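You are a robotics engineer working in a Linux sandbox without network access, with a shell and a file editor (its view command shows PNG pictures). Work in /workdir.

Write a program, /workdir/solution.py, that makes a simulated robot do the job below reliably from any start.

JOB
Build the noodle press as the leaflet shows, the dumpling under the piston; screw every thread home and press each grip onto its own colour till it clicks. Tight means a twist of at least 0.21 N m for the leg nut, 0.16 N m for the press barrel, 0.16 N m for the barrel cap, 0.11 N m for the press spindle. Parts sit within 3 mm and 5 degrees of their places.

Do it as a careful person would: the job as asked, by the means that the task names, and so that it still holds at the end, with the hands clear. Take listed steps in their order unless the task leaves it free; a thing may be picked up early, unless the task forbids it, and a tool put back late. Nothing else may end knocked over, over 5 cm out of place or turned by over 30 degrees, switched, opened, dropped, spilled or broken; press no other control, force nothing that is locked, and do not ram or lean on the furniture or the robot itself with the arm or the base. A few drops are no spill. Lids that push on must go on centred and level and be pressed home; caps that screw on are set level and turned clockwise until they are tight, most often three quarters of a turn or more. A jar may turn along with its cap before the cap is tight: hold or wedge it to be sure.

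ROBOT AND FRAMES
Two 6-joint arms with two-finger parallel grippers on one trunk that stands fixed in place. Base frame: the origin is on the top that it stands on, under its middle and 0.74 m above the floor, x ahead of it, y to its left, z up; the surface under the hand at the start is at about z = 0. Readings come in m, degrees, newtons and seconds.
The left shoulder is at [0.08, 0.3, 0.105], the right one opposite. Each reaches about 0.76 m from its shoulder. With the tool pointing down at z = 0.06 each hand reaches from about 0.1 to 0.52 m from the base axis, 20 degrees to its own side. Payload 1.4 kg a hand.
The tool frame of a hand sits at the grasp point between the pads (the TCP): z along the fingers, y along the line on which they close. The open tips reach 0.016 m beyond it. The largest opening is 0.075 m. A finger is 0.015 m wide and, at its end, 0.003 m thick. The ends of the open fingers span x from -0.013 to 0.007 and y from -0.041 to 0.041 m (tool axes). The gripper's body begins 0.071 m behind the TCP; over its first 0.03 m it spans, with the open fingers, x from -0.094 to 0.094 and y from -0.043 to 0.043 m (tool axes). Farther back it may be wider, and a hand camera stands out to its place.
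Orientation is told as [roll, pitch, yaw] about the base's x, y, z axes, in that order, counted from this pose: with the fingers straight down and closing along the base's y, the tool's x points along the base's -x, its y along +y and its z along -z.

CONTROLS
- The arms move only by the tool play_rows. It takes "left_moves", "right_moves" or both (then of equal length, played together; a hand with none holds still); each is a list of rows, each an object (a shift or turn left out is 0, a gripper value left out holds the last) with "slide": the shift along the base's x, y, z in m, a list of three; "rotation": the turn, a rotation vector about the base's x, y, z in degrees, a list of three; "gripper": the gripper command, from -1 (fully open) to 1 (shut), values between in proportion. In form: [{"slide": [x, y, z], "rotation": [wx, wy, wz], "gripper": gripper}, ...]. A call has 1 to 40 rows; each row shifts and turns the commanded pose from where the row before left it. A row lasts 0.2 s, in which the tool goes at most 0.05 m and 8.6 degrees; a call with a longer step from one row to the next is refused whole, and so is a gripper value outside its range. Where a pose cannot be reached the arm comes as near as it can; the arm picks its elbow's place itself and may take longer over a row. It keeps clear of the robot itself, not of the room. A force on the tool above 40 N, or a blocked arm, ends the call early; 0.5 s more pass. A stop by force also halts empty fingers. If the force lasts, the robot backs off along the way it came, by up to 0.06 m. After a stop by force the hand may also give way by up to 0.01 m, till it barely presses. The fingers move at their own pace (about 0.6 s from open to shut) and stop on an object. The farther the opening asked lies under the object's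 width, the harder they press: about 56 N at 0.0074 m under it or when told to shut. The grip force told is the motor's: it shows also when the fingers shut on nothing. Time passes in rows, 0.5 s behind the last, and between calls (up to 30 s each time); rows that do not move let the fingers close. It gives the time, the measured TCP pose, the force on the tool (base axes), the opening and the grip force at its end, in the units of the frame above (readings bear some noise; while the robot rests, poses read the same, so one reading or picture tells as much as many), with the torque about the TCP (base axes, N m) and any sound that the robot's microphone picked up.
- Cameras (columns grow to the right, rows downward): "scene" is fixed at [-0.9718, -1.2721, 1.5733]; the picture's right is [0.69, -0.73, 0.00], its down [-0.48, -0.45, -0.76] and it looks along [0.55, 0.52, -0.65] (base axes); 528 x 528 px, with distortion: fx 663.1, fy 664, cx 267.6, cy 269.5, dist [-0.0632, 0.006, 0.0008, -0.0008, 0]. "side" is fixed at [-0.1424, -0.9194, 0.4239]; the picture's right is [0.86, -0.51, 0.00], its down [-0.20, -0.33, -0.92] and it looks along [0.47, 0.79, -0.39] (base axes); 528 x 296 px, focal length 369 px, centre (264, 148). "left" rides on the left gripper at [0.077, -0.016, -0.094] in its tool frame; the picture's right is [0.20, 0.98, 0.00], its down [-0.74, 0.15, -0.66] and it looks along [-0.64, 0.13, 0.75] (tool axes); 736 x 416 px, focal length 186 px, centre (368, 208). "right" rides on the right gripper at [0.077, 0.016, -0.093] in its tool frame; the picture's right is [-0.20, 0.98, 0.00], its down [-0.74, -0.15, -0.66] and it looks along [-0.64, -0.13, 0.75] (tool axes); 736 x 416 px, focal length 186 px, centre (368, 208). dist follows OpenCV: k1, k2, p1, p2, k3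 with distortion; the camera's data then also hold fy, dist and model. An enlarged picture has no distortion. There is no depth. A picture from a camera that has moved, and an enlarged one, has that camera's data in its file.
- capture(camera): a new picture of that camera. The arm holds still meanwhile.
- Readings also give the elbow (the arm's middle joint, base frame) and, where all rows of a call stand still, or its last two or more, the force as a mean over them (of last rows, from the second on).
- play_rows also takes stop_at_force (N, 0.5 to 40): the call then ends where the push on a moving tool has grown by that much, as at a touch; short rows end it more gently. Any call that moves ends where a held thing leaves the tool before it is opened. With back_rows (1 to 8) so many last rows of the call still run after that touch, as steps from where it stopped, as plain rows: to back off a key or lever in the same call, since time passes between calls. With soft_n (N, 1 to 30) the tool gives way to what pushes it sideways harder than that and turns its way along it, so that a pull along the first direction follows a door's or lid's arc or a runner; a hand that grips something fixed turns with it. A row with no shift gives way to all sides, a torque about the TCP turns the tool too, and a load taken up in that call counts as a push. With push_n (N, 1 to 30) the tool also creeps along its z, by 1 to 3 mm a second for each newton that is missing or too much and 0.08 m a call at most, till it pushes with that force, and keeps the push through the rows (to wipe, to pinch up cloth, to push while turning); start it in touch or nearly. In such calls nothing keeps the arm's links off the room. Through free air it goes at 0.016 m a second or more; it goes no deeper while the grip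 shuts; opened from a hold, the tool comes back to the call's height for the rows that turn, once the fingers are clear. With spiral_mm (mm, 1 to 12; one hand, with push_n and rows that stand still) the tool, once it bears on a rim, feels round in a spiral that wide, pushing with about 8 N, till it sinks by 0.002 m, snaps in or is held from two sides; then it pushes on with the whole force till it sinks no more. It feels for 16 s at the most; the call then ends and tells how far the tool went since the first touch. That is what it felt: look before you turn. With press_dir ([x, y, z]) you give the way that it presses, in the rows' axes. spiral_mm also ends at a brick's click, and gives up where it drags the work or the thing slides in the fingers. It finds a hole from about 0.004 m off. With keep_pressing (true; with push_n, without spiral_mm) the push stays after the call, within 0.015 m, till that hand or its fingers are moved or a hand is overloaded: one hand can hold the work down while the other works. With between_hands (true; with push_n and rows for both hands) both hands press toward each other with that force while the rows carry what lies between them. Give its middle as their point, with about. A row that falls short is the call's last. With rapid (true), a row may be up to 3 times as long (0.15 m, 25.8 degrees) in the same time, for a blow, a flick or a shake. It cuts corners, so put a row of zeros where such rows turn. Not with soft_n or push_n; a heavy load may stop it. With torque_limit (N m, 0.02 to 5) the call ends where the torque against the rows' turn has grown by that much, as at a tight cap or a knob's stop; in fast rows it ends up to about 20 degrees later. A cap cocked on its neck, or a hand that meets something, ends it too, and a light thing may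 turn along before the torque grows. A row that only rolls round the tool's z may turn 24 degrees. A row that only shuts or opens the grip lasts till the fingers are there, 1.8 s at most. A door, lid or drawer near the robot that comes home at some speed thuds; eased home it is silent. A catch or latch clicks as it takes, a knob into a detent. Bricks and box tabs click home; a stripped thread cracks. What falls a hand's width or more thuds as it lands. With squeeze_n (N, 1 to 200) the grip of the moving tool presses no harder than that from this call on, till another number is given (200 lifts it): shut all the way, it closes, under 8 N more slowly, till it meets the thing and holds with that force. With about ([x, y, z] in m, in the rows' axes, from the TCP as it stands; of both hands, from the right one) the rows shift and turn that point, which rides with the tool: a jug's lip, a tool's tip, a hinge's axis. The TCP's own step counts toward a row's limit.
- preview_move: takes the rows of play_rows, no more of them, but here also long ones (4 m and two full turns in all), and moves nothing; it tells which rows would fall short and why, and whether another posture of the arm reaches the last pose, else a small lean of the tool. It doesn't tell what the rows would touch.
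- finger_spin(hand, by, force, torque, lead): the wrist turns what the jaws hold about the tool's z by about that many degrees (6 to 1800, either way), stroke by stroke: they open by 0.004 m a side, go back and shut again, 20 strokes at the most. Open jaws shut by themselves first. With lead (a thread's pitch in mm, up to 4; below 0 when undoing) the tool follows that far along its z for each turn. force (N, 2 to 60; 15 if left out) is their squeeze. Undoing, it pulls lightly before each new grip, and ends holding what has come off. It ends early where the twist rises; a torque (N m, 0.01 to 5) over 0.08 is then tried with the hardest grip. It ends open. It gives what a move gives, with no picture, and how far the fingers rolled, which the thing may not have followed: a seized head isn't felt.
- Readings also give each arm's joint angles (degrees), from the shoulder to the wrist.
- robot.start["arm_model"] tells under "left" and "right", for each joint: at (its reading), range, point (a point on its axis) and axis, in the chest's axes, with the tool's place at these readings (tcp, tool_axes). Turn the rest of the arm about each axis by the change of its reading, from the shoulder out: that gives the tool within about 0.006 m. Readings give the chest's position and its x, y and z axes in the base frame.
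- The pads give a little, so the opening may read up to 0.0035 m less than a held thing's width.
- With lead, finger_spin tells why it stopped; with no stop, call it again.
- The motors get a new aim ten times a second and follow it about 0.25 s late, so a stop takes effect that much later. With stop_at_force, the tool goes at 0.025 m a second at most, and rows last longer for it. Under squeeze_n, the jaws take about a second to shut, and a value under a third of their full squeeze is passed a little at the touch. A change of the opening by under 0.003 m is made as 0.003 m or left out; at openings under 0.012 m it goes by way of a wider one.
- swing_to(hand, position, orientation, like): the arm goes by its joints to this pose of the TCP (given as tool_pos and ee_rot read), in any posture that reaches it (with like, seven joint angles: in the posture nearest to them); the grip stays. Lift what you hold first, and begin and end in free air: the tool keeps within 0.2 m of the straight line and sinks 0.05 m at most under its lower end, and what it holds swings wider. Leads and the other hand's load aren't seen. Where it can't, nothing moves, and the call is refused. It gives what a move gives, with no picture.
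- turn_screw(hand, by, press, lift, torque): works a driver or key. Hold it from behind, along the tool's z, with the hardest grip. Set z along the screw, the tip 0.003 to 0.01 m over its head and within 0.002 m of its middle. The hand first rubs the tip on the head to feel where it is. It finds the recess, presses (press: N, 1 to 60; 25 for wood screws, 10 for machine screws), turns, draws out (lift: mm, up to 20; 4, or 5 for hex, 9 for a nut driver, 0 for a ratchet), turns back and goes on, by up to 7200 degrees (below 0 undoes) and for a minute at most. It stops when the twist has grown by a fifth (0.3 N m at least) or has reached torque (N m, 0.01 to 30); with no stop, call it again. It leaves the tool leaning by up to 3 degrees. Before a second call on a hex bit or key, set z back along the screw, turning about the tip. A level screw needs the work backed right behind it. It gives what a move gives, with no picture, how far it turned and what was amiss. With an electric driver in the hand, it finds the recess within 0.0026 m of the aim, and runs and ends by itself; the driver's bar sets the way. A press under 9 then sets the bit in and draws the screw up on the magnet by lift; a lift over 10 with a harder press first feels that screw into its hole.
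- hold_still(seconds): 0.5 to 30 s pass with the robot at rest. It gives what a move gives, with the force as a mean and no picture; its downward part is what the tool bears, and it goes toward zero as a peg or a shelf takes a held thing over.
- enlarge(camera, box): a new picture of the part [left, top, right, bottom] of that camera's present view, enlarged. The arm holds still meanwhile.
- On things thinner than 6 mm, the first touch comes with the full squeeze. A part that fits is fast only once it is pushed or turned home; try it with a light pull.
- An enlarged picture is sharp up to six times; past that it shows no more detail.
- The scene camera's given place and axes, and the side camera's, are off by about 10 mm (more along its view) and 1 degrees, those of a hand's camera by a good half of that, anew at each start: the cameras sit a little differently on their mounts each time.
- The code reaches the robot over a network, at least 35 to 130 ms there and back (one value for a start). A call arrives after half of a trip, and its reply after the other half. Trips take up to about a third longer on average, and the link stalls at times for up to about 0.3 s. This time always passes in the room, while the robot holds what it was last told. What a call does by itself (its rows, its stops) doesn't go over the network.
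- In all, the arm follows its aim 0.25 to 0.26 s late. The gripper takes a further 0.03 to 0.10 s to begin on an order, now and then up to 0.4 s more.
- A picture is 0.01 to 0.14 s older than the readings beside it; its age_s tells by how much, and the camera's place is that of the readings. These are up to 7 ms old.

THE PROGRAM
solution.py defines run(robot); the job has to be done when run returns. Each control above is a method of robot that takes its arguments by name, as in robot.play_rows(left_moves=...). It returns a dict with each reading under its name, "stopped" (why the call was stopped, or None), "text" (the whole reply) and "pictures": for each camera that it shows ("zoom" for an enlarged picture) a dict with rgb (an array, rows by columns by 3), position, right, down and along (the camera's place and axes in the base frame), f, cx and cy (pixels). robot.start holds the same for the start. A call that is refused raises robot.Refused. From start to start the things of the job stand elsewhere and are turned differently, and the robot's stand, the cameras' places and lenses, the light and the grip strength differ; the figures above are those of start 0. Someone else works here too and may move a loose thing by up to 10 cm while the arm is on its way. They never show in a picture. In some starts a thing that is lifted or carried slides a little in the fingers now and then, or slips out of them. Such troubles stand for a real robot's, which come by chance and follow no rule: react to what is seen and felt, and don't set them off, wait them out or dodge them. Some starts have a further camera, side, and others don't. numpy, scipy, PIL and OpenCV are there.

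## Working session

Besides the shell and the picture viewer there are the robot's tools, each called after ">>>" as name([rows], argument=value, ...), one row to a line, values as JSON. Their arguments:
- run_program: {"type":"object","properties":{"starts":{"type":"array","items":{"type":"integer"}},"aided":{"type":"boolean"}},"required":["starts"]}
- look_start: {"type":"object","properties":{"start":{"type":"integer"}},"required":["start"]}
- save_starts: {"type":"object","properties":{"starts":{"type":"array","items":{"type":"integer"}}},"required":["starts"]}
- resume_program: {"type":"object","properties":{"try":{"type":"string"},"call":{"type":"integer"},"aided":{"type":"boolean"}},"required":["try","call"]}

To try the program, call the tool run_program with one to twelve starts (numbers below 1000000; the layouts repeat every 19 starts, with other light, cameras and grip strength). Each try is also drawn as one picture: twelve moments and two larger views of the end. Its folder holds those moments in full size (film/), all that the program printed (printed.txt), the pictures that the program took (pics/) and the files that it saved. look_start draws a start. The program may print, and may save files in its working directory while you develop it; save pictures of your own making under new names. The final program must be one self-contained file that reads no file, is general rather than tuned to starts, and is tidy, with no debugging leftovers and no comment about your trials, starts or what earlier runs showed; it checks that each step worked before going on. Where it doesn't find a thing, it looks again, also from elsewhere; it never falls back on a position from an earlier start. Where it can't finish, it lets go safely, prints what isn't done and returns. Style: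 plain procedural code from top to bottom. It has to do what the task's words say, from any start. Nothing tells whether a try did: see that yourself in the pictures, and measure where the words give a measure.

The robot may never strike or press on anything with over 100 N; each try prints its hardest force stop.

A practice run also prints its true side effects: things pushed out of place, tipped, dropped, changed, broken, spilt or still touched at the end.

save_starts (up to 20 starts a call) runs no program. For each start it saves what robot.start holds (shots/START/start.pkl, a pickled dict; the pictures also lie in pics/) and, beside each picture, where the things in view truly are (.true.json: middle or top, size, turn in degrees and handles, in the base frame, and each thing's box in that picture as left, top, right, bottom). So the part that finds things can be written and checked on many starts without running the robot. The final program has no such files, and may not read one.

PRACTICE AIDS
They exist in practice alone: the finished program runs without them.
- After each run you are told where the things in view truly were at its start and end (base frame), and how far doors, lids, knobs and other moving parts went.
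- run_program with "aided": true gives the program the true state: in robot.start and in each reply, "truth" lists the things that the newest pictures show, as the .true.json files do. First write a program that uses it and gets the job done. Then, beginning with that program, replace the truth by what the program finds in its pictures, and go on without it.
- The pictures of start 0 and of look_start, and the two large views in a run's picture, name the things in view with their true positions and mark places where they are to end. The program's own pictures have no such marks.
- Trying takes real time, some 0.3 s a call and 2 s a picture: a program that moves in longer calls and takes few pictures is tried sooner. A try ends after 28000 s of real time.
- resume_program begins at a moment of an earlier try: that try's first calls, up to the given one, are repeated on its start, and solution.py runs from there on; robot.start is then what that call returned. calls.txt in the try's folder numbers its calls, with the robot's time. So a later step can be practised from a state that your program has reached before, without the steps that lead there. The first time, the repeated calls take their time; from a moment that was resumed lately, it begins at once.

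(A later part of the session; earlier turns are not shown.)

```bash
cd /workdir; cat src/p5_motion.py; cat dev/wrist.py
```

```text
# ---------------------------------------------------------------- moving

TRAVEL_ROOM = 0.018
FRICTION = np.array([0.05, 0.15, 0.15, 0.6, 0.38, 0.55]) * DEG
rig = {}


class Trouble(Exception):
    """A step did not go as planned."""


def read_tool(reply, side):
    axes = Rotation.from_euler("xyz", reply[side + "_ee_rot"], degrees=True).as_matrix()
    return pose(reply[side + "_tool_pos"] - ROOT[side], axes) @ DOWNWARD


def note_reading(reply):
    for side in SIDES:
        arms[side]["gap"] = reply[side + "_finger_gap"]
        arms[side]["grip"] = reply[side + "_finger_force"]
        arms[side]["force"] = np.array(reply[side + "_wrist_force"])
        arms[side]["torque"] = np.array(reply[side + "_ft_torque"])
        note_joints(side, solve_chain(read_tool(reply, side)))


def start_afresh(side):
    """At the start and after a stop, the motors are told to stay where they are."""
    arm = arms[side]
    arm.update({"told": arm["joints"], "aim": arm["joints"], "way": 0.0})


def order(control, **arguments):
    """Calls one of the robot's controls, and notices when a part has left a hand."""
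    try:
        reply = getattr(rig["robot"], control)(**arguments)
    except rig["robot"].Refused as refusal:
        raise Trouble(str(refusal)) from None
    for sound in re.findall("snap|click|pop", str(reply.get("heard"))):
        rig["clicked"] = sound != "pop"
    if "left_tool_pos" in reply:
        note_reading(reply)
        for side in SIDES:
            if side + "_moves" in arguments and reply["stopped"]:
                start_afresh(side)
            for name in held_by(side):
                if arms[side]["gap"] < 0.35 * arms[side]["held width"]:
                    lose(name)
                    raise Trouble("it slipped out of the hand")
    return reply


def lose(name):
    """Forgets a part, but for where it was last."""
    rig["last seen"][name] = where(name)
    del parts[name]


def held_by(side):
    return [name for name in parts if belief["parent"][name] == side]


def rows_along(tools):
    return [{"slide": (last[:3, 3] - first[:3, 3]).tolist(),
             "rotation": (turn_vector(last[:3, :3] @ first[:3, :3].T) / DEG).tolist()} for first, last in zip(tools, tools[1:])]


def tell_motors(side, joints):
    """The poses, from the last one told, that take the joints through these readings in spite of their friction.

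    A miss of the last aim, the more so after a long way, is taken to show where the command truly stands.
    """
    arm = arms[side]
    gain, limit = 1 - 0.65 * np.exp(-arm["way"] / (25 * DEG)), 0.1 * DEG + 0.03 * arm["way"]
    told = arm["told"] - np.clip(gain * (arm["aim"] - arm["joints"]), -limit, limit)
    steps, leads = np.diff(np.vstack([arm["joints"], joints]), axis=0), [np.zeros(6)]
    for step in steps:
        leads.append(np.clip(leads[-1] + step / (0.12 * DEG), -1, 1))
    commands = np.vstack([told, joints + FRICTION * leads[1:]])
    arm.update({"told": commands[-1], "aim": joints[-1], "way": length(steps).sum()})
    return chain(commands)[:, 6]


def rows_through(tools, pace):
    """Rows along a fine path of poses, at that share of the full speed, easing in and out."""
    steps = twist_of(inverse(tools[:-1]) @ tools[1:])
    efforts = np.r_[0, np.cumsum(np.maximum(length(steps[:, :3]) / 0.048, length(steps[:, 3:]) / (8.3 * DEG)) + 1e-9)]
    count = int(np.ceil(efforts[-1] / pace + (1 if efforts[-1] > 0.6 * pace else 0)))
    shares = np.r_[0.5, np.ones(count - 2), 0.5] if count > 1 else np.ones(1)
    marks = np.interp(np.cumsum(shares) / shares.sum() * efforts[-1], efforts, np.arange(len(tools)))
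    indices = np.minimum(marks.astype(int), len(steps) - 1)
    return rows_along([tools[0], *tools[indices] @ nudge((marks - indices)[:, None] * steps[indices])])


def grip_row(gap):
    return {"gripper": float(np.clip(1 - 2 * gap / WIDEST, -1, 1))}


def play(side, joints, pace=1.0, gap=None, **options):
    """Sets the fingers' gap, if given, and sends the arm through these joint readings; tells why it was stopped."""
    if np.isnan(joints).any():
        return "out of reach"
    rows = rows_through(tell_motors(side, np.atleast_2d(joints)), pace) + [{"slide": [0, 0, 0]}]
    rows = rows if gap is None else [grip_row(gap)] + rows
    for first in range(0, len(rows), 40):
        stopped = order("play_rows", **{side + "_moves": rows[first:first + 40]}, rapid=bool(pace > 1), **options)["stopped"]
        if stopped:
            return stopped
    return None


def slide_to(side, tool, pace=0.5, **options):
    """Takes the tool straight to a true pose."""
    return play(side, joints_for(side, between(where(side), tool, np.linspace(0, 1, 13)[1:])), pace, **options)


def set_gap(side, gap, **options):
    return order("play_rows", **{side + "_moves": [grip_row(gap)]}, **options)


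def clearance(side, joints, gap, load=None, skip=()):
    """The least distance between the arm, with a load of balls in its tool's frame, and anything else."""
    reachable = joint_room(joints) > 0
    result = np.full(reachable.shape, -1.0)
    if not reachable.any():
        return result
    balls = arm_balls(side, joints[reachable], gap, links=(3, 2, 1))
    hand = len(hand_balls(gap))
    if load is not None:
        balls = np.concatenate([moved_balls(true_chain(side, joints[reachable])[:, 6], load), balls], axis=1)
        hand += len(load)
    centres, radii = balls[..., :3], balls[..., 3]
    wall = where("leaflet")[0, 3] + 0.19 if "leaflet" in parts else 0.45 + 0.55 * centres[..., 2]
    gaps = np.minimum(centres[..., 2] - rig["floor"], wall - centres[..., 0])
    for name, model in parts.items():
        if name not in skip and belief["parent"][name] != side:
            frame = where(name)
            near = length(centres - apply(frame, model["middle"])) < model["radius"] + radii + 0.035
            if near.any():
                gaps[near] = np.minimum(gaps[near], distance_to(model, apply(inverse(frame), centres[near])))
    other = arm_balls(OTHER[side], arms[OTHER[side]]["joints"], arms[OTHER[side]]["gap"])
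    other = other[other[:, 3] > 0.004]
    for ball in other[(length(other[:, None, :3] - centres[:, ::8].reshape(-1, 3)) < 0.2).any(axis=1)]:
        gaps = np.minimum(gaps, length(centres - ball[:3]) - ball[3] - 0.02)
    own = true_chain(side, joints[reachable])
    for link, link_balls in ((0, ARM_BALLS[0]), (1, ARM_BALLS[1][:3])):
        for ball in np.moveaxis(moved_balls(own[:, link], link_balls), 1, 0):
            gaps[:, :hand] = np.minimum(gaps[:, :hand], length(centres[:, :hand] - ball[:, None, :3]) - ball[:, 3:])
    result[reachable] = np.minimum((gaps - radii).min(axis=1), 0.035)
    return result


def refused_rows(side, joints):
    """The steps between these joint readings at which the robot, which keeps clear of itself, would fall short."""
    tools = true_chain(side, joints)[:, 6]
    if length(tools[:, None, :2, 3] - [ROOT[side][:2], (0, 0)]).min() > 0.21:
        return []
    text = order("preview_move", **{side + "_moves": rows_along(chain(joints)[:, 6])})["text"]
    refused = re.search(r"fall short: row ([\d, ]+)", text)
    return [int(row) for row in re.findall(r"\d+", refused.group(1))] if refused else []


def permitted(side, tools, gap):
    """Whether the hand may go to these poses, as far as that can be told from where it is."""
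    if length(tools[:, None, :2, 3] - [ROOT[side][:2], (0, 0)]).min() > 0.21:
        return True
    if abs(arms[side]["gap"] - gap) > 2 * MM and not held_by(side):
        set_gap(side, gap, squeeze_n=200)
    goals = joints_for(side, tools)
    rows = refused_rows(side, np.vstack([np.linspace(arms[side]["joints"], goals[0], 8), goals[1:]])) or [0]
    too_far_to_tell = rows[0] < 7 and abs(arms[side]["joints"][0] - goals[0, 0]) > 25 * DEG
    return rows[-1] < 7 or too_far_to_tell


def load_balls(name, in_hand):
    samples = np.vstack(parts[name]["edges"])[::8, :3]
    points = apply(in_hand, np.vstack([parts[name]["corners"][::2], samples]))
    return np.c_[points, np.zeros(len(points))]


def load_of(side):
    return load_balls(held_by(side)[0], belief["value"][held_by(side)[0]]) if held_by(side) else None


def joint_line(first, last):
    return np.linspace(first, last, 2 + int(length((last - first) * [1, 1, 1, 0.6, 0.6, 0.4]) / 0.025))


def room_at(side, joints):
    """The clearance of the arm with its present grip and load."""
    return clearance(side, np.clip(joints, JOINT_LOW + 1e-3, JOINT_HIGH - 1e-3), arms[side]["gap"], load_of(side))


def way_out(side, joints):
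    """Joint readings close by, with more room, that the arm can go to straight from these."""
    for _ in range(3):
        room = room_at(side, joints[None])[0]
        if room > 0.7 * TRAVEL_ROOM:
            return
        twists = chance.normal(size=(200, 6)) * [0.012, 0.008, 0.012, 0.15, 0.15, 0.05] + [0, 0, -0.022, 0, 0, 0]
        ends = joints_for(side, true_chain(side, joints)[6] @ nudge(twists))
        ends = ends[joint_room(ends) > DEG]
        rooms = room_at(side, np.linspace(joints, ends, 7)[1:])
        worth = np.where(rooms.min(axis=0) > min(room, 3 * MM) - MM, rooms[-1] + 2 * rooms.min(axis=0), -1)
        if not len(ends) or worth.max() == -1:
            return
        joints = ends[worth.argmax()]
        yield joints


def get_clear(side):
    for joints in way_out(side, arms[side]["joints"]):
        play(side, joint_line(arms[side]["joints"], joints)[1:], 0.5)


def free_ways(side, start, goal, detours=120):
    """Ways to the goal that touch nothing known, as their corners in joint readings, the shortest first."""
    ends = np.array([start, goal])
    slack = room_at(side, ends) - MM

    def free(first, last):
        joints = joint_line(first, last)
        needed = np.minimum(TRAVEL_ROOM, (slack + 0.03 * length(joints[:, None] - ends)).min(axis=1))
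        return all((room_at(side, joints[some]) >= needed[some]).all() for some in (slice(None, None, 5), slice(None)))

    if free(start, goal):
        yield [start, goal]
    vias = chance.normal(size=(4 * detours, 6)) * [0.25, 0.35, 0.35, 0.4, 0.3, 0.3] + [0, -0.3, -0.1, 0, 0, 0]
    vias = vias * chance.uniform(0.2, 1.5, (len(vias), 1)) + start + (goal - start) * chance.uniform(-0.1, 1.1, (len(vias), 1))
    vias = vias[(joint_room(vias) > 4 * DEG) & (room_at(side, vias) > TRAVEL_ROOM + 0.005)]
    from_start, to_goal = [], []
    for via in vias[np.argsort(length(vias - start) + length(vias - goal))][:detours]:
        leaves, arrives = free(start, via), free(via, goal)
        if leaves and arrives:
            yield [start, via, goal]
        pairs = [(via, late) for late in to_goal[-3:] if leaves] + [(early, via) for early in from_start[-3:] if arrives]
        yield from ([start, early, late, goal] for early, late in pairs if not (leaves and arrives) and free(early, late))
        from_start += [via] * leaves
        to_goal += [via] * arrives


def ways_to(side, goal):
    """The straight way if it is free, then ways that first leave and last enter any narrow place."""
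    start = arms[side]["joints"]
    yield from free_ways(side, start, goal, 0)
    for _ in range(2):
        out, into = [start, *way_out(side, start)], [goal, *way_out(side, goal)]
        for _, corners in zip(range(12), free_ways(side, out[-1], into[-1])):
            yield out[:-1] + corners + into[-2::-1]


def travel(side, goal):
    """Takes the arm around all known things to these joint readings; tells whether it arrived."""
    for corners in ways_to(side, goal) if joint_room(goal) > 0 else ():
        legs = list(zip(corners, corners[1:]))
        steps = [np.linspace(*leg, 1 + min(12, 40 // len(legs)))[1:] for leg in legs]
        if not refused_rows(side, np.vstack([corners[0], *steps])):
            stopped = any(play(side, joint_line(*leg)[1:], 0.75 if held_by(side) else 1.0) for leg in legs)
            return not stopped and length(arms[side]["joints"] - goal) < 6 * DEG
    return False


def come_to(side, tool):
    """Travels to a true pose in a narrow place, the last of the way slowly; tells whether it arrived."""
    goal = joints_for(side, tool)
    way = [goal, *way_out(side, goal)] if joint_room(goal) > 0 else [goal]
    return travel(side, way.pop()) and not any(
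        play(side, joint_line(arms[side]["joints"], joints)[1:], 0.4) for joints in way[::-1])
from harness import *
out=pickle.load(open('/workdir/runs/070_start0/wrist.pkl','rb')); ims=[]
for s,j,fr in out:
    C=inverse(pose(s['position'],np.array([s['right'],s['down'],s['along']]).T)); im=cv2.convertScaleAbs(s['rgb'],alpha=2.0)
    def px(p): w=apply(C,p); return s['f']*w[:2]/w[2]+[s['cx'],s['cy']],s['f']/w[2]
    for link,col in((2,(255,255,0)),(3,(0,255,255))):
        for b in moved_balls(fr[link],ARM_BALLS[link]): u,k=px(b[:3]); cv2.circle(im,tuple(int(x) for x in u),int(k*b[3]),col,1)
    for b in moved_balls(fr[6],np.vstack([PALM_BALLS[-4:],CAMERA_BALLS])): u,k=px(b[:3]); cv2.circle(im,tuple(int(x) for x in u),int(k*b[3]),(255,0,255),1)
    ims.append(cv2.resize(im,None,fx=480/im.shape[1],fy=480/im.shape[1]))
sheet(ims,3)
```

```bash
cd /workdir; cat src/p6_finding.py
```

```text
# ---------------------------------------------------------------- looking and finding

LOOSE_PARTS = ("rack", "plate", "dish", "barrel", "cap", "die", "piston", "dumpling",
               "nut 1", "nut 2", "nut 3", "red grip", "green grip")
TIPS = {  # by how many degrees a part is tipped as it usually rests on the table, and as it may after a fall
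    "dish": (0, 180), "leg": (90, 0), "plate": (0, 180), "nut": (0, 90, 180), "die": (0, 90, 180), "barrel": (0, 98, 180),
    "dumpling": (0, 90), "piston": (0, 90, 129), "cap": (0, 90, 138, 180), "spindle": (90,),
    "red grip": (90, 0, 180), "green grip": (90, 0, 180)}
FIRST_LOOKS = ((38, 0.24, 0.21, 14, 0), (0, 0.24, 0.21, 14, 0), (60, 0.19, 0.17, 6, 15), (20, 0.33, 0.2, 16, 50))
WIDE = {"f": 186, "centre": np.array([367.5, 207.5]), "size": np.array([736, 416])}
BOTH_WAYS = np.vstack([np.eye(3), -np.eye(3)])
LEAFLET_PLACES = np.stack(np.meshgrid(np.arange(0.42, 0.66, 0.008), np.arange(-0.5, 0.5, 0.008), 0), axis=-1).reshape(-1, 3)


def photograph(side):
    shot = order("capture", camera=side)["pictures"][side]
    if "table" not in arms[side]:
        arms[side]["table"] = table_colour(side, shot)
    return prepare(side, shot)


def close_up(side, points, margin=1.25):
    """An enlarged picture that holds these world points; None where they are out of view."""
    seen = apply(inverse(where(side + " camera")), points)
    pixels = np.clip(pixels_of(WIDE, seen[seen[:, 2] > 0.02]), -40, WIDE["size"] + 40)
    if not inside(WIDE, pixels).any():
        return None
    low, high = pixels.min(axis=0), pixels.max(axis=0)
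    half = WIDE["size"] / 2 * np.clip(margin * ((high - low) / WIDE["size"]).max(), 1 / 6, 0.9)
    centre = np.clip((low + high) / 2, half, WIDE["size"] - half)
    box = [int(value) for value in np.r_[centre - half, centre + half]]
    return prepare(side, order("enlarge", camera=side, box=box)["pictures"]["zoom"])


def corners_of(name):
    return apply(where(name), parts[name]["corners"])


def ground_under(side, f, centre, pixels, height=0.0):
    """Where the rays through these pixels meet a level plane; far away for those that don't."""
    camera = where(side + " camera")
    rays = np.concatenate([(pixels - centre) / f, np.ones(pixels.shape[:-1] + (1,))], axis=-1) @ camera[:3, :3].T
    return camera[:3, 3] + rays * (camera[2, 3] - height) / np.maximum(-rays[..., 2:], 0.05)


def in_work_area(points):
    return (points[..., 0] > -0.1) & (points[..., 0] < 0.68) & (np.abs(points[..., 1]) < 0.8)


def coarse_pixels(rgb):
    rows, columns = np.mgrid[2:rgb.shape[0]:4, 2:rgb.shape[1]:4]
    return np.dstack([columns, rows])


def table_colour(side, shot):
    pixels = coarse_pixels(shot["rgb"]).reshape(-1, 2)
    ground = ground_under(side, shot["f"], np.array([shot["cx"], shot["cy"]]), pixels)
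    colours = hues(shot["rgb"])[pixels[:, 1], pixels[:, 0]]
    colours = colours[(ground[:, 0] > 0.1) & (ground[:, 0] < 0.45) & (np.abs(ground[:, 1]) < 0.45)]
    return np.median(colours[colours[:, 2] > np.percentile(colours[:, 2], 90) - 0.6], axis=0)


def open_view(picture, skip=()):
    """The pixels that show neither the robot nor a known part."""
    side, pixels = picture["side"], coarse_pixels(picture["rgb"])
    ground = ground_under(side, picture["f"], picture["centre"], pixels.reshape(-1, 2), -0.002)
    eye = where(side + " camera")[:3, 3]
    covered = hidden_by_robot(side, eye, ground) | hidden_by_parts(eye, ground, skip)
    covered = cv2.resize(covered.reshape(pixels.shape[:2]).astype(np.uint8), picture["size"], interpolation=cv2.INTER_NEAREST)
    return cv2.dilate(covered, np.ones((5, 5))) == 0


def silhouette(model, frame, picture):
    mask = np.zeros(picture["size"][::-1], np.uint8)
    seen = inverse(where(picture["side"] + " camera")) @ frame
    for hull in model["hulls"]:
        pixels = np.clip(pixels_of(picture, apply(seen, hull)), -4000, 4000)
        cv2.fillConvexPoly(mask, cv2.convexHull((pixels * 4).astype(np.int32)), 1, shift=2)
    return mask


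def on_table(name, turned_so):
    """The pose in which a part that is turned so touches the table, with its middle over the origin."""
    model = SHAPES[kind_of(name)]
    frame = turned_so @ pose(-model["middle"])
    return raised(-apply(frame, model["corners"])[:, 2].min()) @ frame


def resting_poses(name, fallen):
    """The ways in which a part can lie on the table, each with the angle by which it is tipped."""
    repeats, poses = SHAPES[kind_of(name)]["repeats"], []
    for tip in TIPS.get(kind_of(name), (0,))[:None if fallen else 1]:
        period = 360 if tip % 180 else 360 / repeats if repeats else 1
        poses += [(tip, spin(2, yaw * DEG) @ on_table(name, spin(0, tip * DEG))) for yaw in np.arange(0, period, 15)]
    return poses


def match_blob(name, picture, blob, view, fallen):
    """For each way that the part can rest: how well its outline can cover a blob of pixels, and at which pose."""
    model, side = SHAPES[kind_of(name)], picture["side"]
    moments = cv2.moments(blob, True)
    middle = np.array([moments["m10"], moments["m01"]]) / moments["m00"]
    best = {}
    for tip, frame in resting_poses(name, fallen):
        height = apply(frame, model["middle"])[2]
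        ground = ground_under(side, picture["f"], picture["centre"], middle, height)
        frame, overlap = pose(ground - height * UP) @ frame, 0.0
        for _ in range(3):
            drawn = silhouette(model, frame, picture) & view
            own = cv2.moments(drawn, True)
            if not 0.4 < own["m00"] / moments["m00"] < 3:
                break
            shared = cv2.countNonZero(drawn & blob)
            overlap = shared / (own["m00"] + moments["m00"] - shared)
            if overlap > best.get(tip, [0])[0]:
                best[tip] = overlap, frame, tip
            own_middle = np.array([own["m10"], own["m01"]]) / own["m00"]
            frame = pose(ground - ground_under(side, picture["f"], picture["centre"], own_middle, height)) @ frame
    return list(best.values())


def blobs_of(picture, colour, view):
    mask = picture["masks"]["warm" if colour == "red" else colour].astype(np.uint8) & view
    mask = cv2.morphologyEx(cv2.morphologyEx(mask, cv2.MORPH_CLOSE, np.ones((3, 3))), cv2.MORPH_OPEN, np.ones((3, 3)))
    for contour in cv2.findContours(mask, cv2.RETR_EXTERNAL, cv2.CHAIN_APPROX_SIMPLE)[0]:
        ground = ground_under(picture["side"], picture["f"], picture["centre"], contour[:, 0].mean(axis=0), 0.015)
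        near = length(ground - where(picture["side"] + " camera")[:3, 3]) < 0.6
        if cv2.contourArea(contour) > 25 and near and in_work_area(ground) and ("leaflet" in parts or ground[0] < 0.44):
            blob = cv2.drawContours(np.zeros_like(mask), [contour], 0, 1, -1) & view
            if picture["masks"][colour][blob > 0].mean() > 0.4:
                yield blob


def shows_colour(model, frame, picture):
    """Whether a fair share of what the part would cover at this pose has its colour."""
    masks = picture["masks"] | {"pale": ~(picture["masks"]["warm"] | picture["masks"]["green"])}
    covered = masks[model["colour"]][silhouette(model, frame, picture) > 0]
    return covered.sum() > 0.2 * len(covered)


def try_part(name, frame, picture, unevenness=0):
    """Fits a part that is not yet known, starting at a guessed pose, and leaves the belief as it was."""
    before = belief["cover"].copy()
    add_part(name, frame, FIXED)
    sideways = 3 + 40 * parts[name]["radius"] + deviations_of(name, picture["side"] + " camera")[:3].max() / MM
    uneven = np.maximum(unevenness, (1.5, 5) if name == "dumpling" else (0.05, 0.05))
    loosen(name, spread(sideways, *uneven, 7))
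    result = best_fit(name, picture, 2)
    fitted, eye = frame @ nudge(result["change"]) if result else frame, where(picture["side"] + " camera")[:3, 3]
    hidden = name != "base" and hidden_by_parts(eye, apply(fitted, [parts[name]["middle"]]), [name])[0]
    if hidden or not shows_colour(parts[name], fitted, picture):
        result = None
    result = result and result | {"name": name, "frame": frame, "loosened": belief["cover"]}
    del parts[name]
    belief["cover"] = before
    return result


def adopt(results):
    """Takes in the best of the tried parts if it matches well enough."""
    best = max(filter(None, results), key=lambda result: result["match"], default=None)
    if not best or best["match"] < 0.55 or best["extent"] < 250:
        return False
    add_part(best["name"], best["frame"], FIXED)
    belief["cover"] = best["loosened"]
    absorb(*best["update"])
    return True


def spot_parts(picture, wanted, fallen=False):
    """Looks for these parts by colour and outline, and takes in those that a close-up bears out."""
    side = picture["side"]
    for colour in ("dark", "brown", "red", "brass", "green", "pale"):
        missing = [name for name in wanted if name not in parts and SHAPES[kind_of(name)]["colour"] == colour]
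        view = open_view(picture).astype(np.uint8) if missing else None
        for blob in blobs_of(picture, colour, view) if missing else ():
            names = {kind_of(name): name for name in missing[::-1] if name not in parts}.values()
            guesses = [(name, *rest) for name in names for rest in match_blob(name, picture, blob, view, fallen) if rest[0] > 0.45]
            if not guesses:
                continue
            name, _, frame, _ = max(guesses, key=lambda guess: guess[1])
            zoomed = close_up(side, apply(frame, SHAPES[kind_of(name)]["corners"]), 1.5) or picture
            results = []
            for name, _, frame, tip in guesses:
                middle = pose(apply(frame, SHAPES[kind_of(name)]["middle"]))
                for yaw in (0, np.pi) if tip % 180 or name == "rack" else (0,):
                    results.append(try_part(name, middle @ spin(2, yaw) @ inverse(middle) @ frame, zoomed, 6 * fallen))
            adopt(results)


def vote_for_leaflet(picture):
    """The leaflet stands where a sheet of its size is full of lines and has bare surroundings."""
    across, up = np.meshgrid(np.linspace(-0.235, 0.235, 17), np.linspace(-0.07, 1.07, 11))
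    on_sheet = ((np.abs(across) < 0.21) & (up > 0) & (up < 1)).ravel()
    sheet = np.dstack([np.where(up > 0, 0.157, 0.3) * up, across, 0.266 * np.maximum(up, 0)]).reshape(-1, 3)
    seen = apply(inverse(where(picture["side"] + " camera")), LEAFLET_PLACES[:, None] + sheet)
    pixels = pixels_of(picture, seen)
    spots = spots_of(picture, pixels)
    busy = picture["distances"].min(axis=0)[spots] < 0.011 * picture["f"] / seen[..., 2]
    shown = inside(picture, pixels) & open_view(picture)[spots]
    rig["votes"] = rig.get("votes", 0) + (shown * np.where(on_sheet, busy - 0.5, 0.4 - 1.2 * busy)).sum(axis=1)


def place_leaflet():
    if "leaflet" not in parts and np.max(rig.get("votes", 0)) > 100:
        add_part("leaflet", pose(LEAFLET_PLACES[np.argmax(rig["votes"])]), spread(6, 1, 0.5, 1))


def fill_rack(picture):
    """Finds the legs and the spindle in the rack, whichever way round the rack and the spindle's bar stand."""
    if "rack" not in parts or "spindle" in parts or rig.get("rack filled"):
        return
    zoomed = close_up(picture["side"], np.vstack([corners_of("rack"), corners_of("rack") + 0.08 * UP]), 1.1) or picture
    rack = belief["value"]["rack"]
    guesses = [(way, way @ pose([0, RACK_SLOTS[3] * MM, 6 * MM]) @ bar)
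               for way in rack @ spin(2, np.array([0, np.pi])) for bar in spin(2, np.array([0, np.pi]))]
    scores = [pin_colours(zoomed, spindle) for _, spindle in guesses]
    if max(scores) > 1.0:
        way, spindle = guesses[np.argmax(scores)]
        believe("rack", way, spread(2, 0.05, 0.05, 1))
        add_part("spindle", inverse(way) @ spindle, spread(1, 0.2, 1, 2), "rack")
        for number, y in enumerate(RACK_SLOTS[:3], 1):
            add_part(f"leg {number}", pose([0, y * MM, 6 * MM]), spread(1, 0.2, 0.3, 2), "rack")
        rig["rack filled"] = True
        track_all(zoomed, ["rack"])


def pin_colours(picture, spindle):
    """From 0 to 2: how much red and green shows where a spindle at this pose has its red and its green pin."""
    total = 0.0
    for colour, x in PIN_X.items():
        seen = apply(inverse(where(picture["side"] + " camera")) @ spindle, np.array([(x, 0, z) for z in range(62, 78)]) * MM)
        pixels = pixels_of(picture, seen)
        off = cv2.distanceTransform((~picture["masks"][colour]).astype(np.uint8), cv2.DIST_L2, 3)[spots_of(picture, pixels)]
        total += np.mean(inside(picture, pixels) & (off < 4 * MM * picture["f"] / seen[:, 2]))
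    return total


def note_mat(picture):
    """Keeps the green places on the table in mind, so as to set nothing down on the mat."""
    pixels = coarse_pixels(picture["rgb"])[picture["masks"]["green"][2::4, 2::4] & open_view(picture)[2::4, 2::4]]
    ground = ground_under(picture["side"], picture["f"], picture["centre"], pixels)
    near = length(ground - where(picture["side"] + " camera")[:3, 3]) < 0.55
    rig["mat"] = np.unique(np.vstack([rig["mat"], ground[near].round(2)]), axis=0)


def look_round(side, wanted, fallen=False):
    """One wide picture: corrects the belief and looks for what is missing."""
    picture = photograph(side)
    for name, match in track_all(picture).items():
        if match is not None and belief["parent"][name] is None and name not in ("base", "rack", "leaflet"):
            rig["misses"][name] = rig["misses"].get(name, 0) + 1 if match < 0.3 else 0
            if rig["misses"][name] > 1:
                rig["misses"][name] = 0
                lose(name)
    if "leaflet" not in parts:
        vote_for_leaflet(picture)
        place_leaflet()
    spot_parts(picture, wanted, fallen)
    fill_rack(picture)
    note_mat(picture)
    return picture


def posture(side, swing, reach, height, tilt, roll):
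    """Joint readings for a tool swung inward, reaching out, tilted outward and rolled inward by so much."""
    inward = -DEG if side == "left" else DEG
    tool = pose(ROOT[side] * [1, 1, 0]) @ spin(2, swing * inward) @ pose([reach, 0, height])
    return joints_for(side, tool @ spin(1, -tilt * DEG) @ spin(2, roll * inward) @ DOWNWARD)


def park(side):
    """Swings an arm out of the other's way."""
    home = posture(side, -60, 0.22, 0.24, 22, 0)
    return length(arms[side]["joints"] - home) < 6 * DEG or travel(side, home)


def viewpoints(side, target, distances, elevations=(35, 85)):
    """Joint readings, with room around the arm, at which its camera sees the target clear of its fingers."""
    def some(low, high):
        return chance.uniform(low, high, 5000)

    eyes = pose(target) @ spin(2, some(-np.pi, np.pi)) @ spin(1, (90 - some(*elevations)) * DEG) @ raised(some(*distances))
    cameras = eyes @ DOWNWARD @ spin(2, some(-np.pi, np.pi)) @ spin(0, -some(14, 28) * DEG) @ spin(1, some(-20, 20) * DEG)
    joints = joints_for(side, cameras @ inverse(belief["value"][side + " camera"]))
    joints = joints[joint_room(joints) > 4 * DEG][:300]
    return joints[room_at(side, joints) > TRAVEL_ROOM + 0.007]


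def glimpse_base(side):
    """Takes the base for the dark blob that fits it best, as a rough first guess."""
    picture = photograph(side)
    view = open_view(picture, rig["done"]).astype(np.uint8)
    guesses = [rest[:2] for blob in blobs_of(picture, "dark", view) if blob.sum() > 1500
               for rest in match_blob("base", picture, blob, view, False)]
    overlap, frame = max(guesses, key=lambda guess: guess[0], default=(0, None))
    return frame if overlap > 0.6 else None


def find_base():
    """Looks about until it has the base in a close view, and tells which arm saw it."""
    for view in FIRST_LOOKS:
        for side in SIDES:
            park(OTHER[side])
            rough = glimpse_base(side) if travel(side, posture(side, *view)) else None
            if rough is None:
                continue
            side = "left" if rough[1, 3] > 0 else "right"
            park(OTHER[side])
            choices = viewpoints(side, rough[:3, 3], (0.24, 0.32), (50, 85))
            if not len(choices) or not travel(side, choices[np.argmin(length(choices[:, 4:]))]):
                continue
            rough = glimpse_base(side)
            if rough is not None:
                picture = close_up(side, apply(rough, SHAPES["base"]["corners"]), 1.3)
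                rough = pose(rough[:3, 3]) @ spin(2, heading(rig["last seen"].get("base", rough)))
                if adopt([try_part("base", rough @ spin(2, yaw * DEG), picture) for yaw in range(-54, 60, 12)]):
                    return side
    raise Trouble("the base was not found")


def calibrate(side):
    """Learns an arm's errors by looking at the base from postures that differ as much as they can."""
    park(OTHER[side])
    choices = np.vstack([viewpoints(side, middle_of("base"), (0.2, 0.42), (30, 85)) for _ in range(2)])
    choices = choices[(np.abs(choices[:, 4]) < 45 * DEG) & (np.abs(choices[:, 5]) < 95 * DEG)]
    seen = []
    for number in range(8):
        if not len(choices):
            break
        if number:
            apart = length(choices[:, None] - np.array(seen)).min(axis=1)
            index = np.argmin(np.abs(apart - 0.3 * number))
        else:
            index = np.argmin(length(choices - arms[side]["joints"]) if "table" in arms[side] else length(choices[:, 4:]))
        seen.append(choices[index])
        if travel(side, choices[index]):
            wide = photograph(side)
            zoomed = close_up(side, corners_of("base"), 1.2) or wide
            for picture in (wide, zoomed):
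                if number == 0:
                    doubt_arm(side)
                    doubt("base", spread(40, 0, 0, 4) * (not arms[OTHER[side]].get("calibrated")))
                track("base", picture)
            vote_for_leaflet(wide)
    arms[side]["calibrated"] = True


def well_seen(side, joints, cells):
    """Which places on the table the camera sees near, steeply and clear of the fingers at these joint readings."""
    cameras = true_chain(side, joints)[..., 6, :, :] @ belief["value"][side + " camera"]
    seen = apply(inverse(cameras), cells)
    pixels = pixels_of(WIDE, seen)
    clear = inside(WIDE, pixels, 25) & (pixels[..., 1] < 165 + 0.5 * np.maximum(np.abs(pixels[..., 0] - 368) - 110, 0))
    return clear * np.clip((cameras[..., 2:3, 3] / length(seen) - 0.45) / 0.25, 0, 1)


def explore(wanted, centre, reach, views, fallen=False):
    """Looks over the table, first within that reach of the centre, till all the wanted parts are found."""
    cells = np.stack(np.meshgrid(np.arange(-0.04, 0.66, 0.04), np.arange(-0.76, 0.78, 0.04), 0), axis=-1).reshape(-1, 3)
    worth = 1 / (1 + (length(cells - centre) / reach) ** 6)
    if "leaflet" in parts:
        worth *= distance_to(parts["leaflet"], apply(inverse(where("leaflet")), cells + 0.01 * UP)) > 0
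    side = "left" if centre[1] > 0 else "right"
    for _ in range(views):
        if all(name in parts for name in wanted):
            return True
        crowd = (length(cells[:, None] - cells) < 0.12) @ worth * chance.uniform(0.7, 1, len(cells))
        target = cells[np.argmax(crowd * worth * np.where((cells[:, 1] > 0) == (side == "left"), 2, 1))]
        if abs(target[1]) > 0.06 or chance.random() < 0.3:
            side = "left" if target[1] > 0 else "right"
        park(OTHER[side])
        choices = viewpoints(side, target, (0.2, 0.4), (40, 88))
        if len(choices):
            gains = well_seen(side, choices, cells) @ worth / (1 + 0.3 * length(choices - arms[side]["joints"]))
            if travel(side, choices[np.argmax(gains)]):
                look_round(side, [name for name in wanted if fallen or name in LOOSE_PARTS], fallen)
                eye = where(side + " camera")[:3, 3]
                worth *= 1 - 0.8 * well_seen(side, arms[side]["joints"], cells) * ~hidden_by_parts(eye, cells)
        worth[length(cells - target) < 0.06] *= 0.5
    return all(name in parts for name in wanted)


def ledges(centre):
    """The places round the centre, on and close beside the known things, where a fallen part may have come to lie."""
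    steps = np.arange(-0.16, 0.16, 0.004)
    points = np.stack(np.meshgrid(steps, steps, np.arange(0, 0.12, 0.002)), axis=-1) + centre * [1, 1, 0]
    room = np.full(points.shape[:3], 9.0)
    for name, model in parts.items():
        near = length(points - middle_of(name)) < model["radius"] + 0.03
        room[near] = np.minimum(room[near], distance_to(model, apply(inverse(where(name)), points[near])))
    solid_here = room < 1.3 * MM
    solid_here[..., 0] = room[..., :8].min(axis=-1) < 0.03
    covered = np.any([solid_here[..., above:above - 9] for above in range(1, 9)], axis=0)
    return points[:, :, :-9][solid_here[..., :-9] & ~covered]


def strange_edges(picture):
    """The picture without the edges that the robot and the known parts account for."""
    known = (~open_view(picture, parts)).astype(np.uint8)
    for name in [name for name in parts if parts[name]["edges"]]:
        samples, seen = visible_edges(name, picture)[0], inverse(where(picture["side"] + " camera")) @ where(name)
        ends = [pixels_of(picture, apply(seen, samples[:, :3] + share * samples[:, 3:])) for share in (-0.5, 0.5)]
        cv2.polylines(known, list(np.stack(ends, axis=1).round().astype(np.int32)), False, 1, 5)
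    return picture | {"distances": edge_maps(picture["edges"] & (known == 0), picture["angle"])}


def likely_rests(name, picture, spots):
    """The poses at these spots in which the part would account for most of the picture's strange edges."""
    model, camera, strange = SHAPES[kind_of(name)], where(picture["side"] + " camera"), strange_edges(picture)
    off_colour, guesses = colour_distances(picture, model["colour"]), []
    for _, rest in resting_poses(name, True):
        seen = inverse(camera) @ pose(spots.mean(axis=0)) @ rest
        samples = outline(model, inverse(seen)[:3, 3])[0]
        samples = samples[~behind_part(model, inverse(seen)[:3, 3], samples[:, :3])]
        samples = samples[::1 + len(samples) // 80]
        _, normals, spacing, scale, _ = project_edges(picture, seen, samples)
        pixels = pixels_of(picture, apply(inverse(camera), apply(rest, samples[:, :3]) + spots[:, None]))
        misses = edge_distances(strange, pixels, normals, off_colour) / scale / (1.2 * MM + 0.02 * model["radius"])
        scores = 1 / (1 + misses**2) @ spacing / spacing.sum()
        guesses.append((scores.max(), pose(spots[scores.argmax()]) @ rest))
    return sorted(guesses, key=lambda guess: -guess[0])[:4]


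def comb(name, centre, views):
    """Looks for a fallen part by its edges alone, on and between the known things; tells whether it was found."""
    spots, side = ledges(centre), "left" if centre[1] > 0 else "right"
    tiles = np.unique((spots / 0.08).round(), axis=0, return_inverse=True)[1].ravel()
    tiles = [spots[tiles == number] for number in np.unique(tiles)]
    tiles.sort(key=lambda tile: length(tile.mean(axis=0) - centre))
    park(OTHER[side])
    for view in range(views if tiles else 0):
        choices = viewpoints(side, spots.mean(axis=0), (0.18, 0.3), (35, 60) if view % 2 else (60, 88))
        if not len(choices) or not travel(side, choices[np.argmax(well_seen(side, choices, spots[::40]).sum(axis=1))]):
            continue
        look_round(side, [name], True)
        for tile in tiles:
            if name not in parts and well_seen(side, arms[side]["joints"], tile).mean() > 0.2:
                picture = close_up(side, np.vstack([tile + way * SHAPES[kind_of(name)]["radius"] for way in BOTH_WAYS]), 1)
                guesses = likely_rests(name, picture, tile)
                adopt([try_part(name, frame, picture, 9) for score, frame in guesses if score > 0.45])
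        if name in parts:
            return True
    return False


def wake(robot):
    """Takes the first readings and lifts both hands above everything that stands on the table."""
    rig.update({"robot": robot, "floor": 0.1, "unrest": 0.0, "done": [], "mat": np.zeros((0, 3)),
                "misses": {}, "last seen": {}, "taken from": {}, "base astray": False})
    for side in SIDES:
        doubt_arm(side)
    note_reading(robot.start)
    add_part("pole", pose(-ROOT["left"]), FIXED, "left root")
    for number, side in enumerate(SIDES, 1):
        add_part(f"mount {number}", raised(-ROOT[side][2]), FIXED, side + " root")
    for side in SIDES:
        start_afresh(side)
        swing = arms[side]["joints"][0] / DEG * (-1 if side == "left" else 1)
        play(side, joint_line(arms[side]["joints"], posture(side, swing, 0.3, 0.2, 15, 0))[1:])


def take_stock():
    """Calibrates both arms and finds every part."""
    side = find_base()
    calibrate(side)
    calibrate(OTHER[side])
    place_leaflet()
    explore(LOOSE_PARTS + ("spindle",), middle_of("base") + [0.05, 0, 0], 0.45, 40)
    rig["floor"] = 0.0
```

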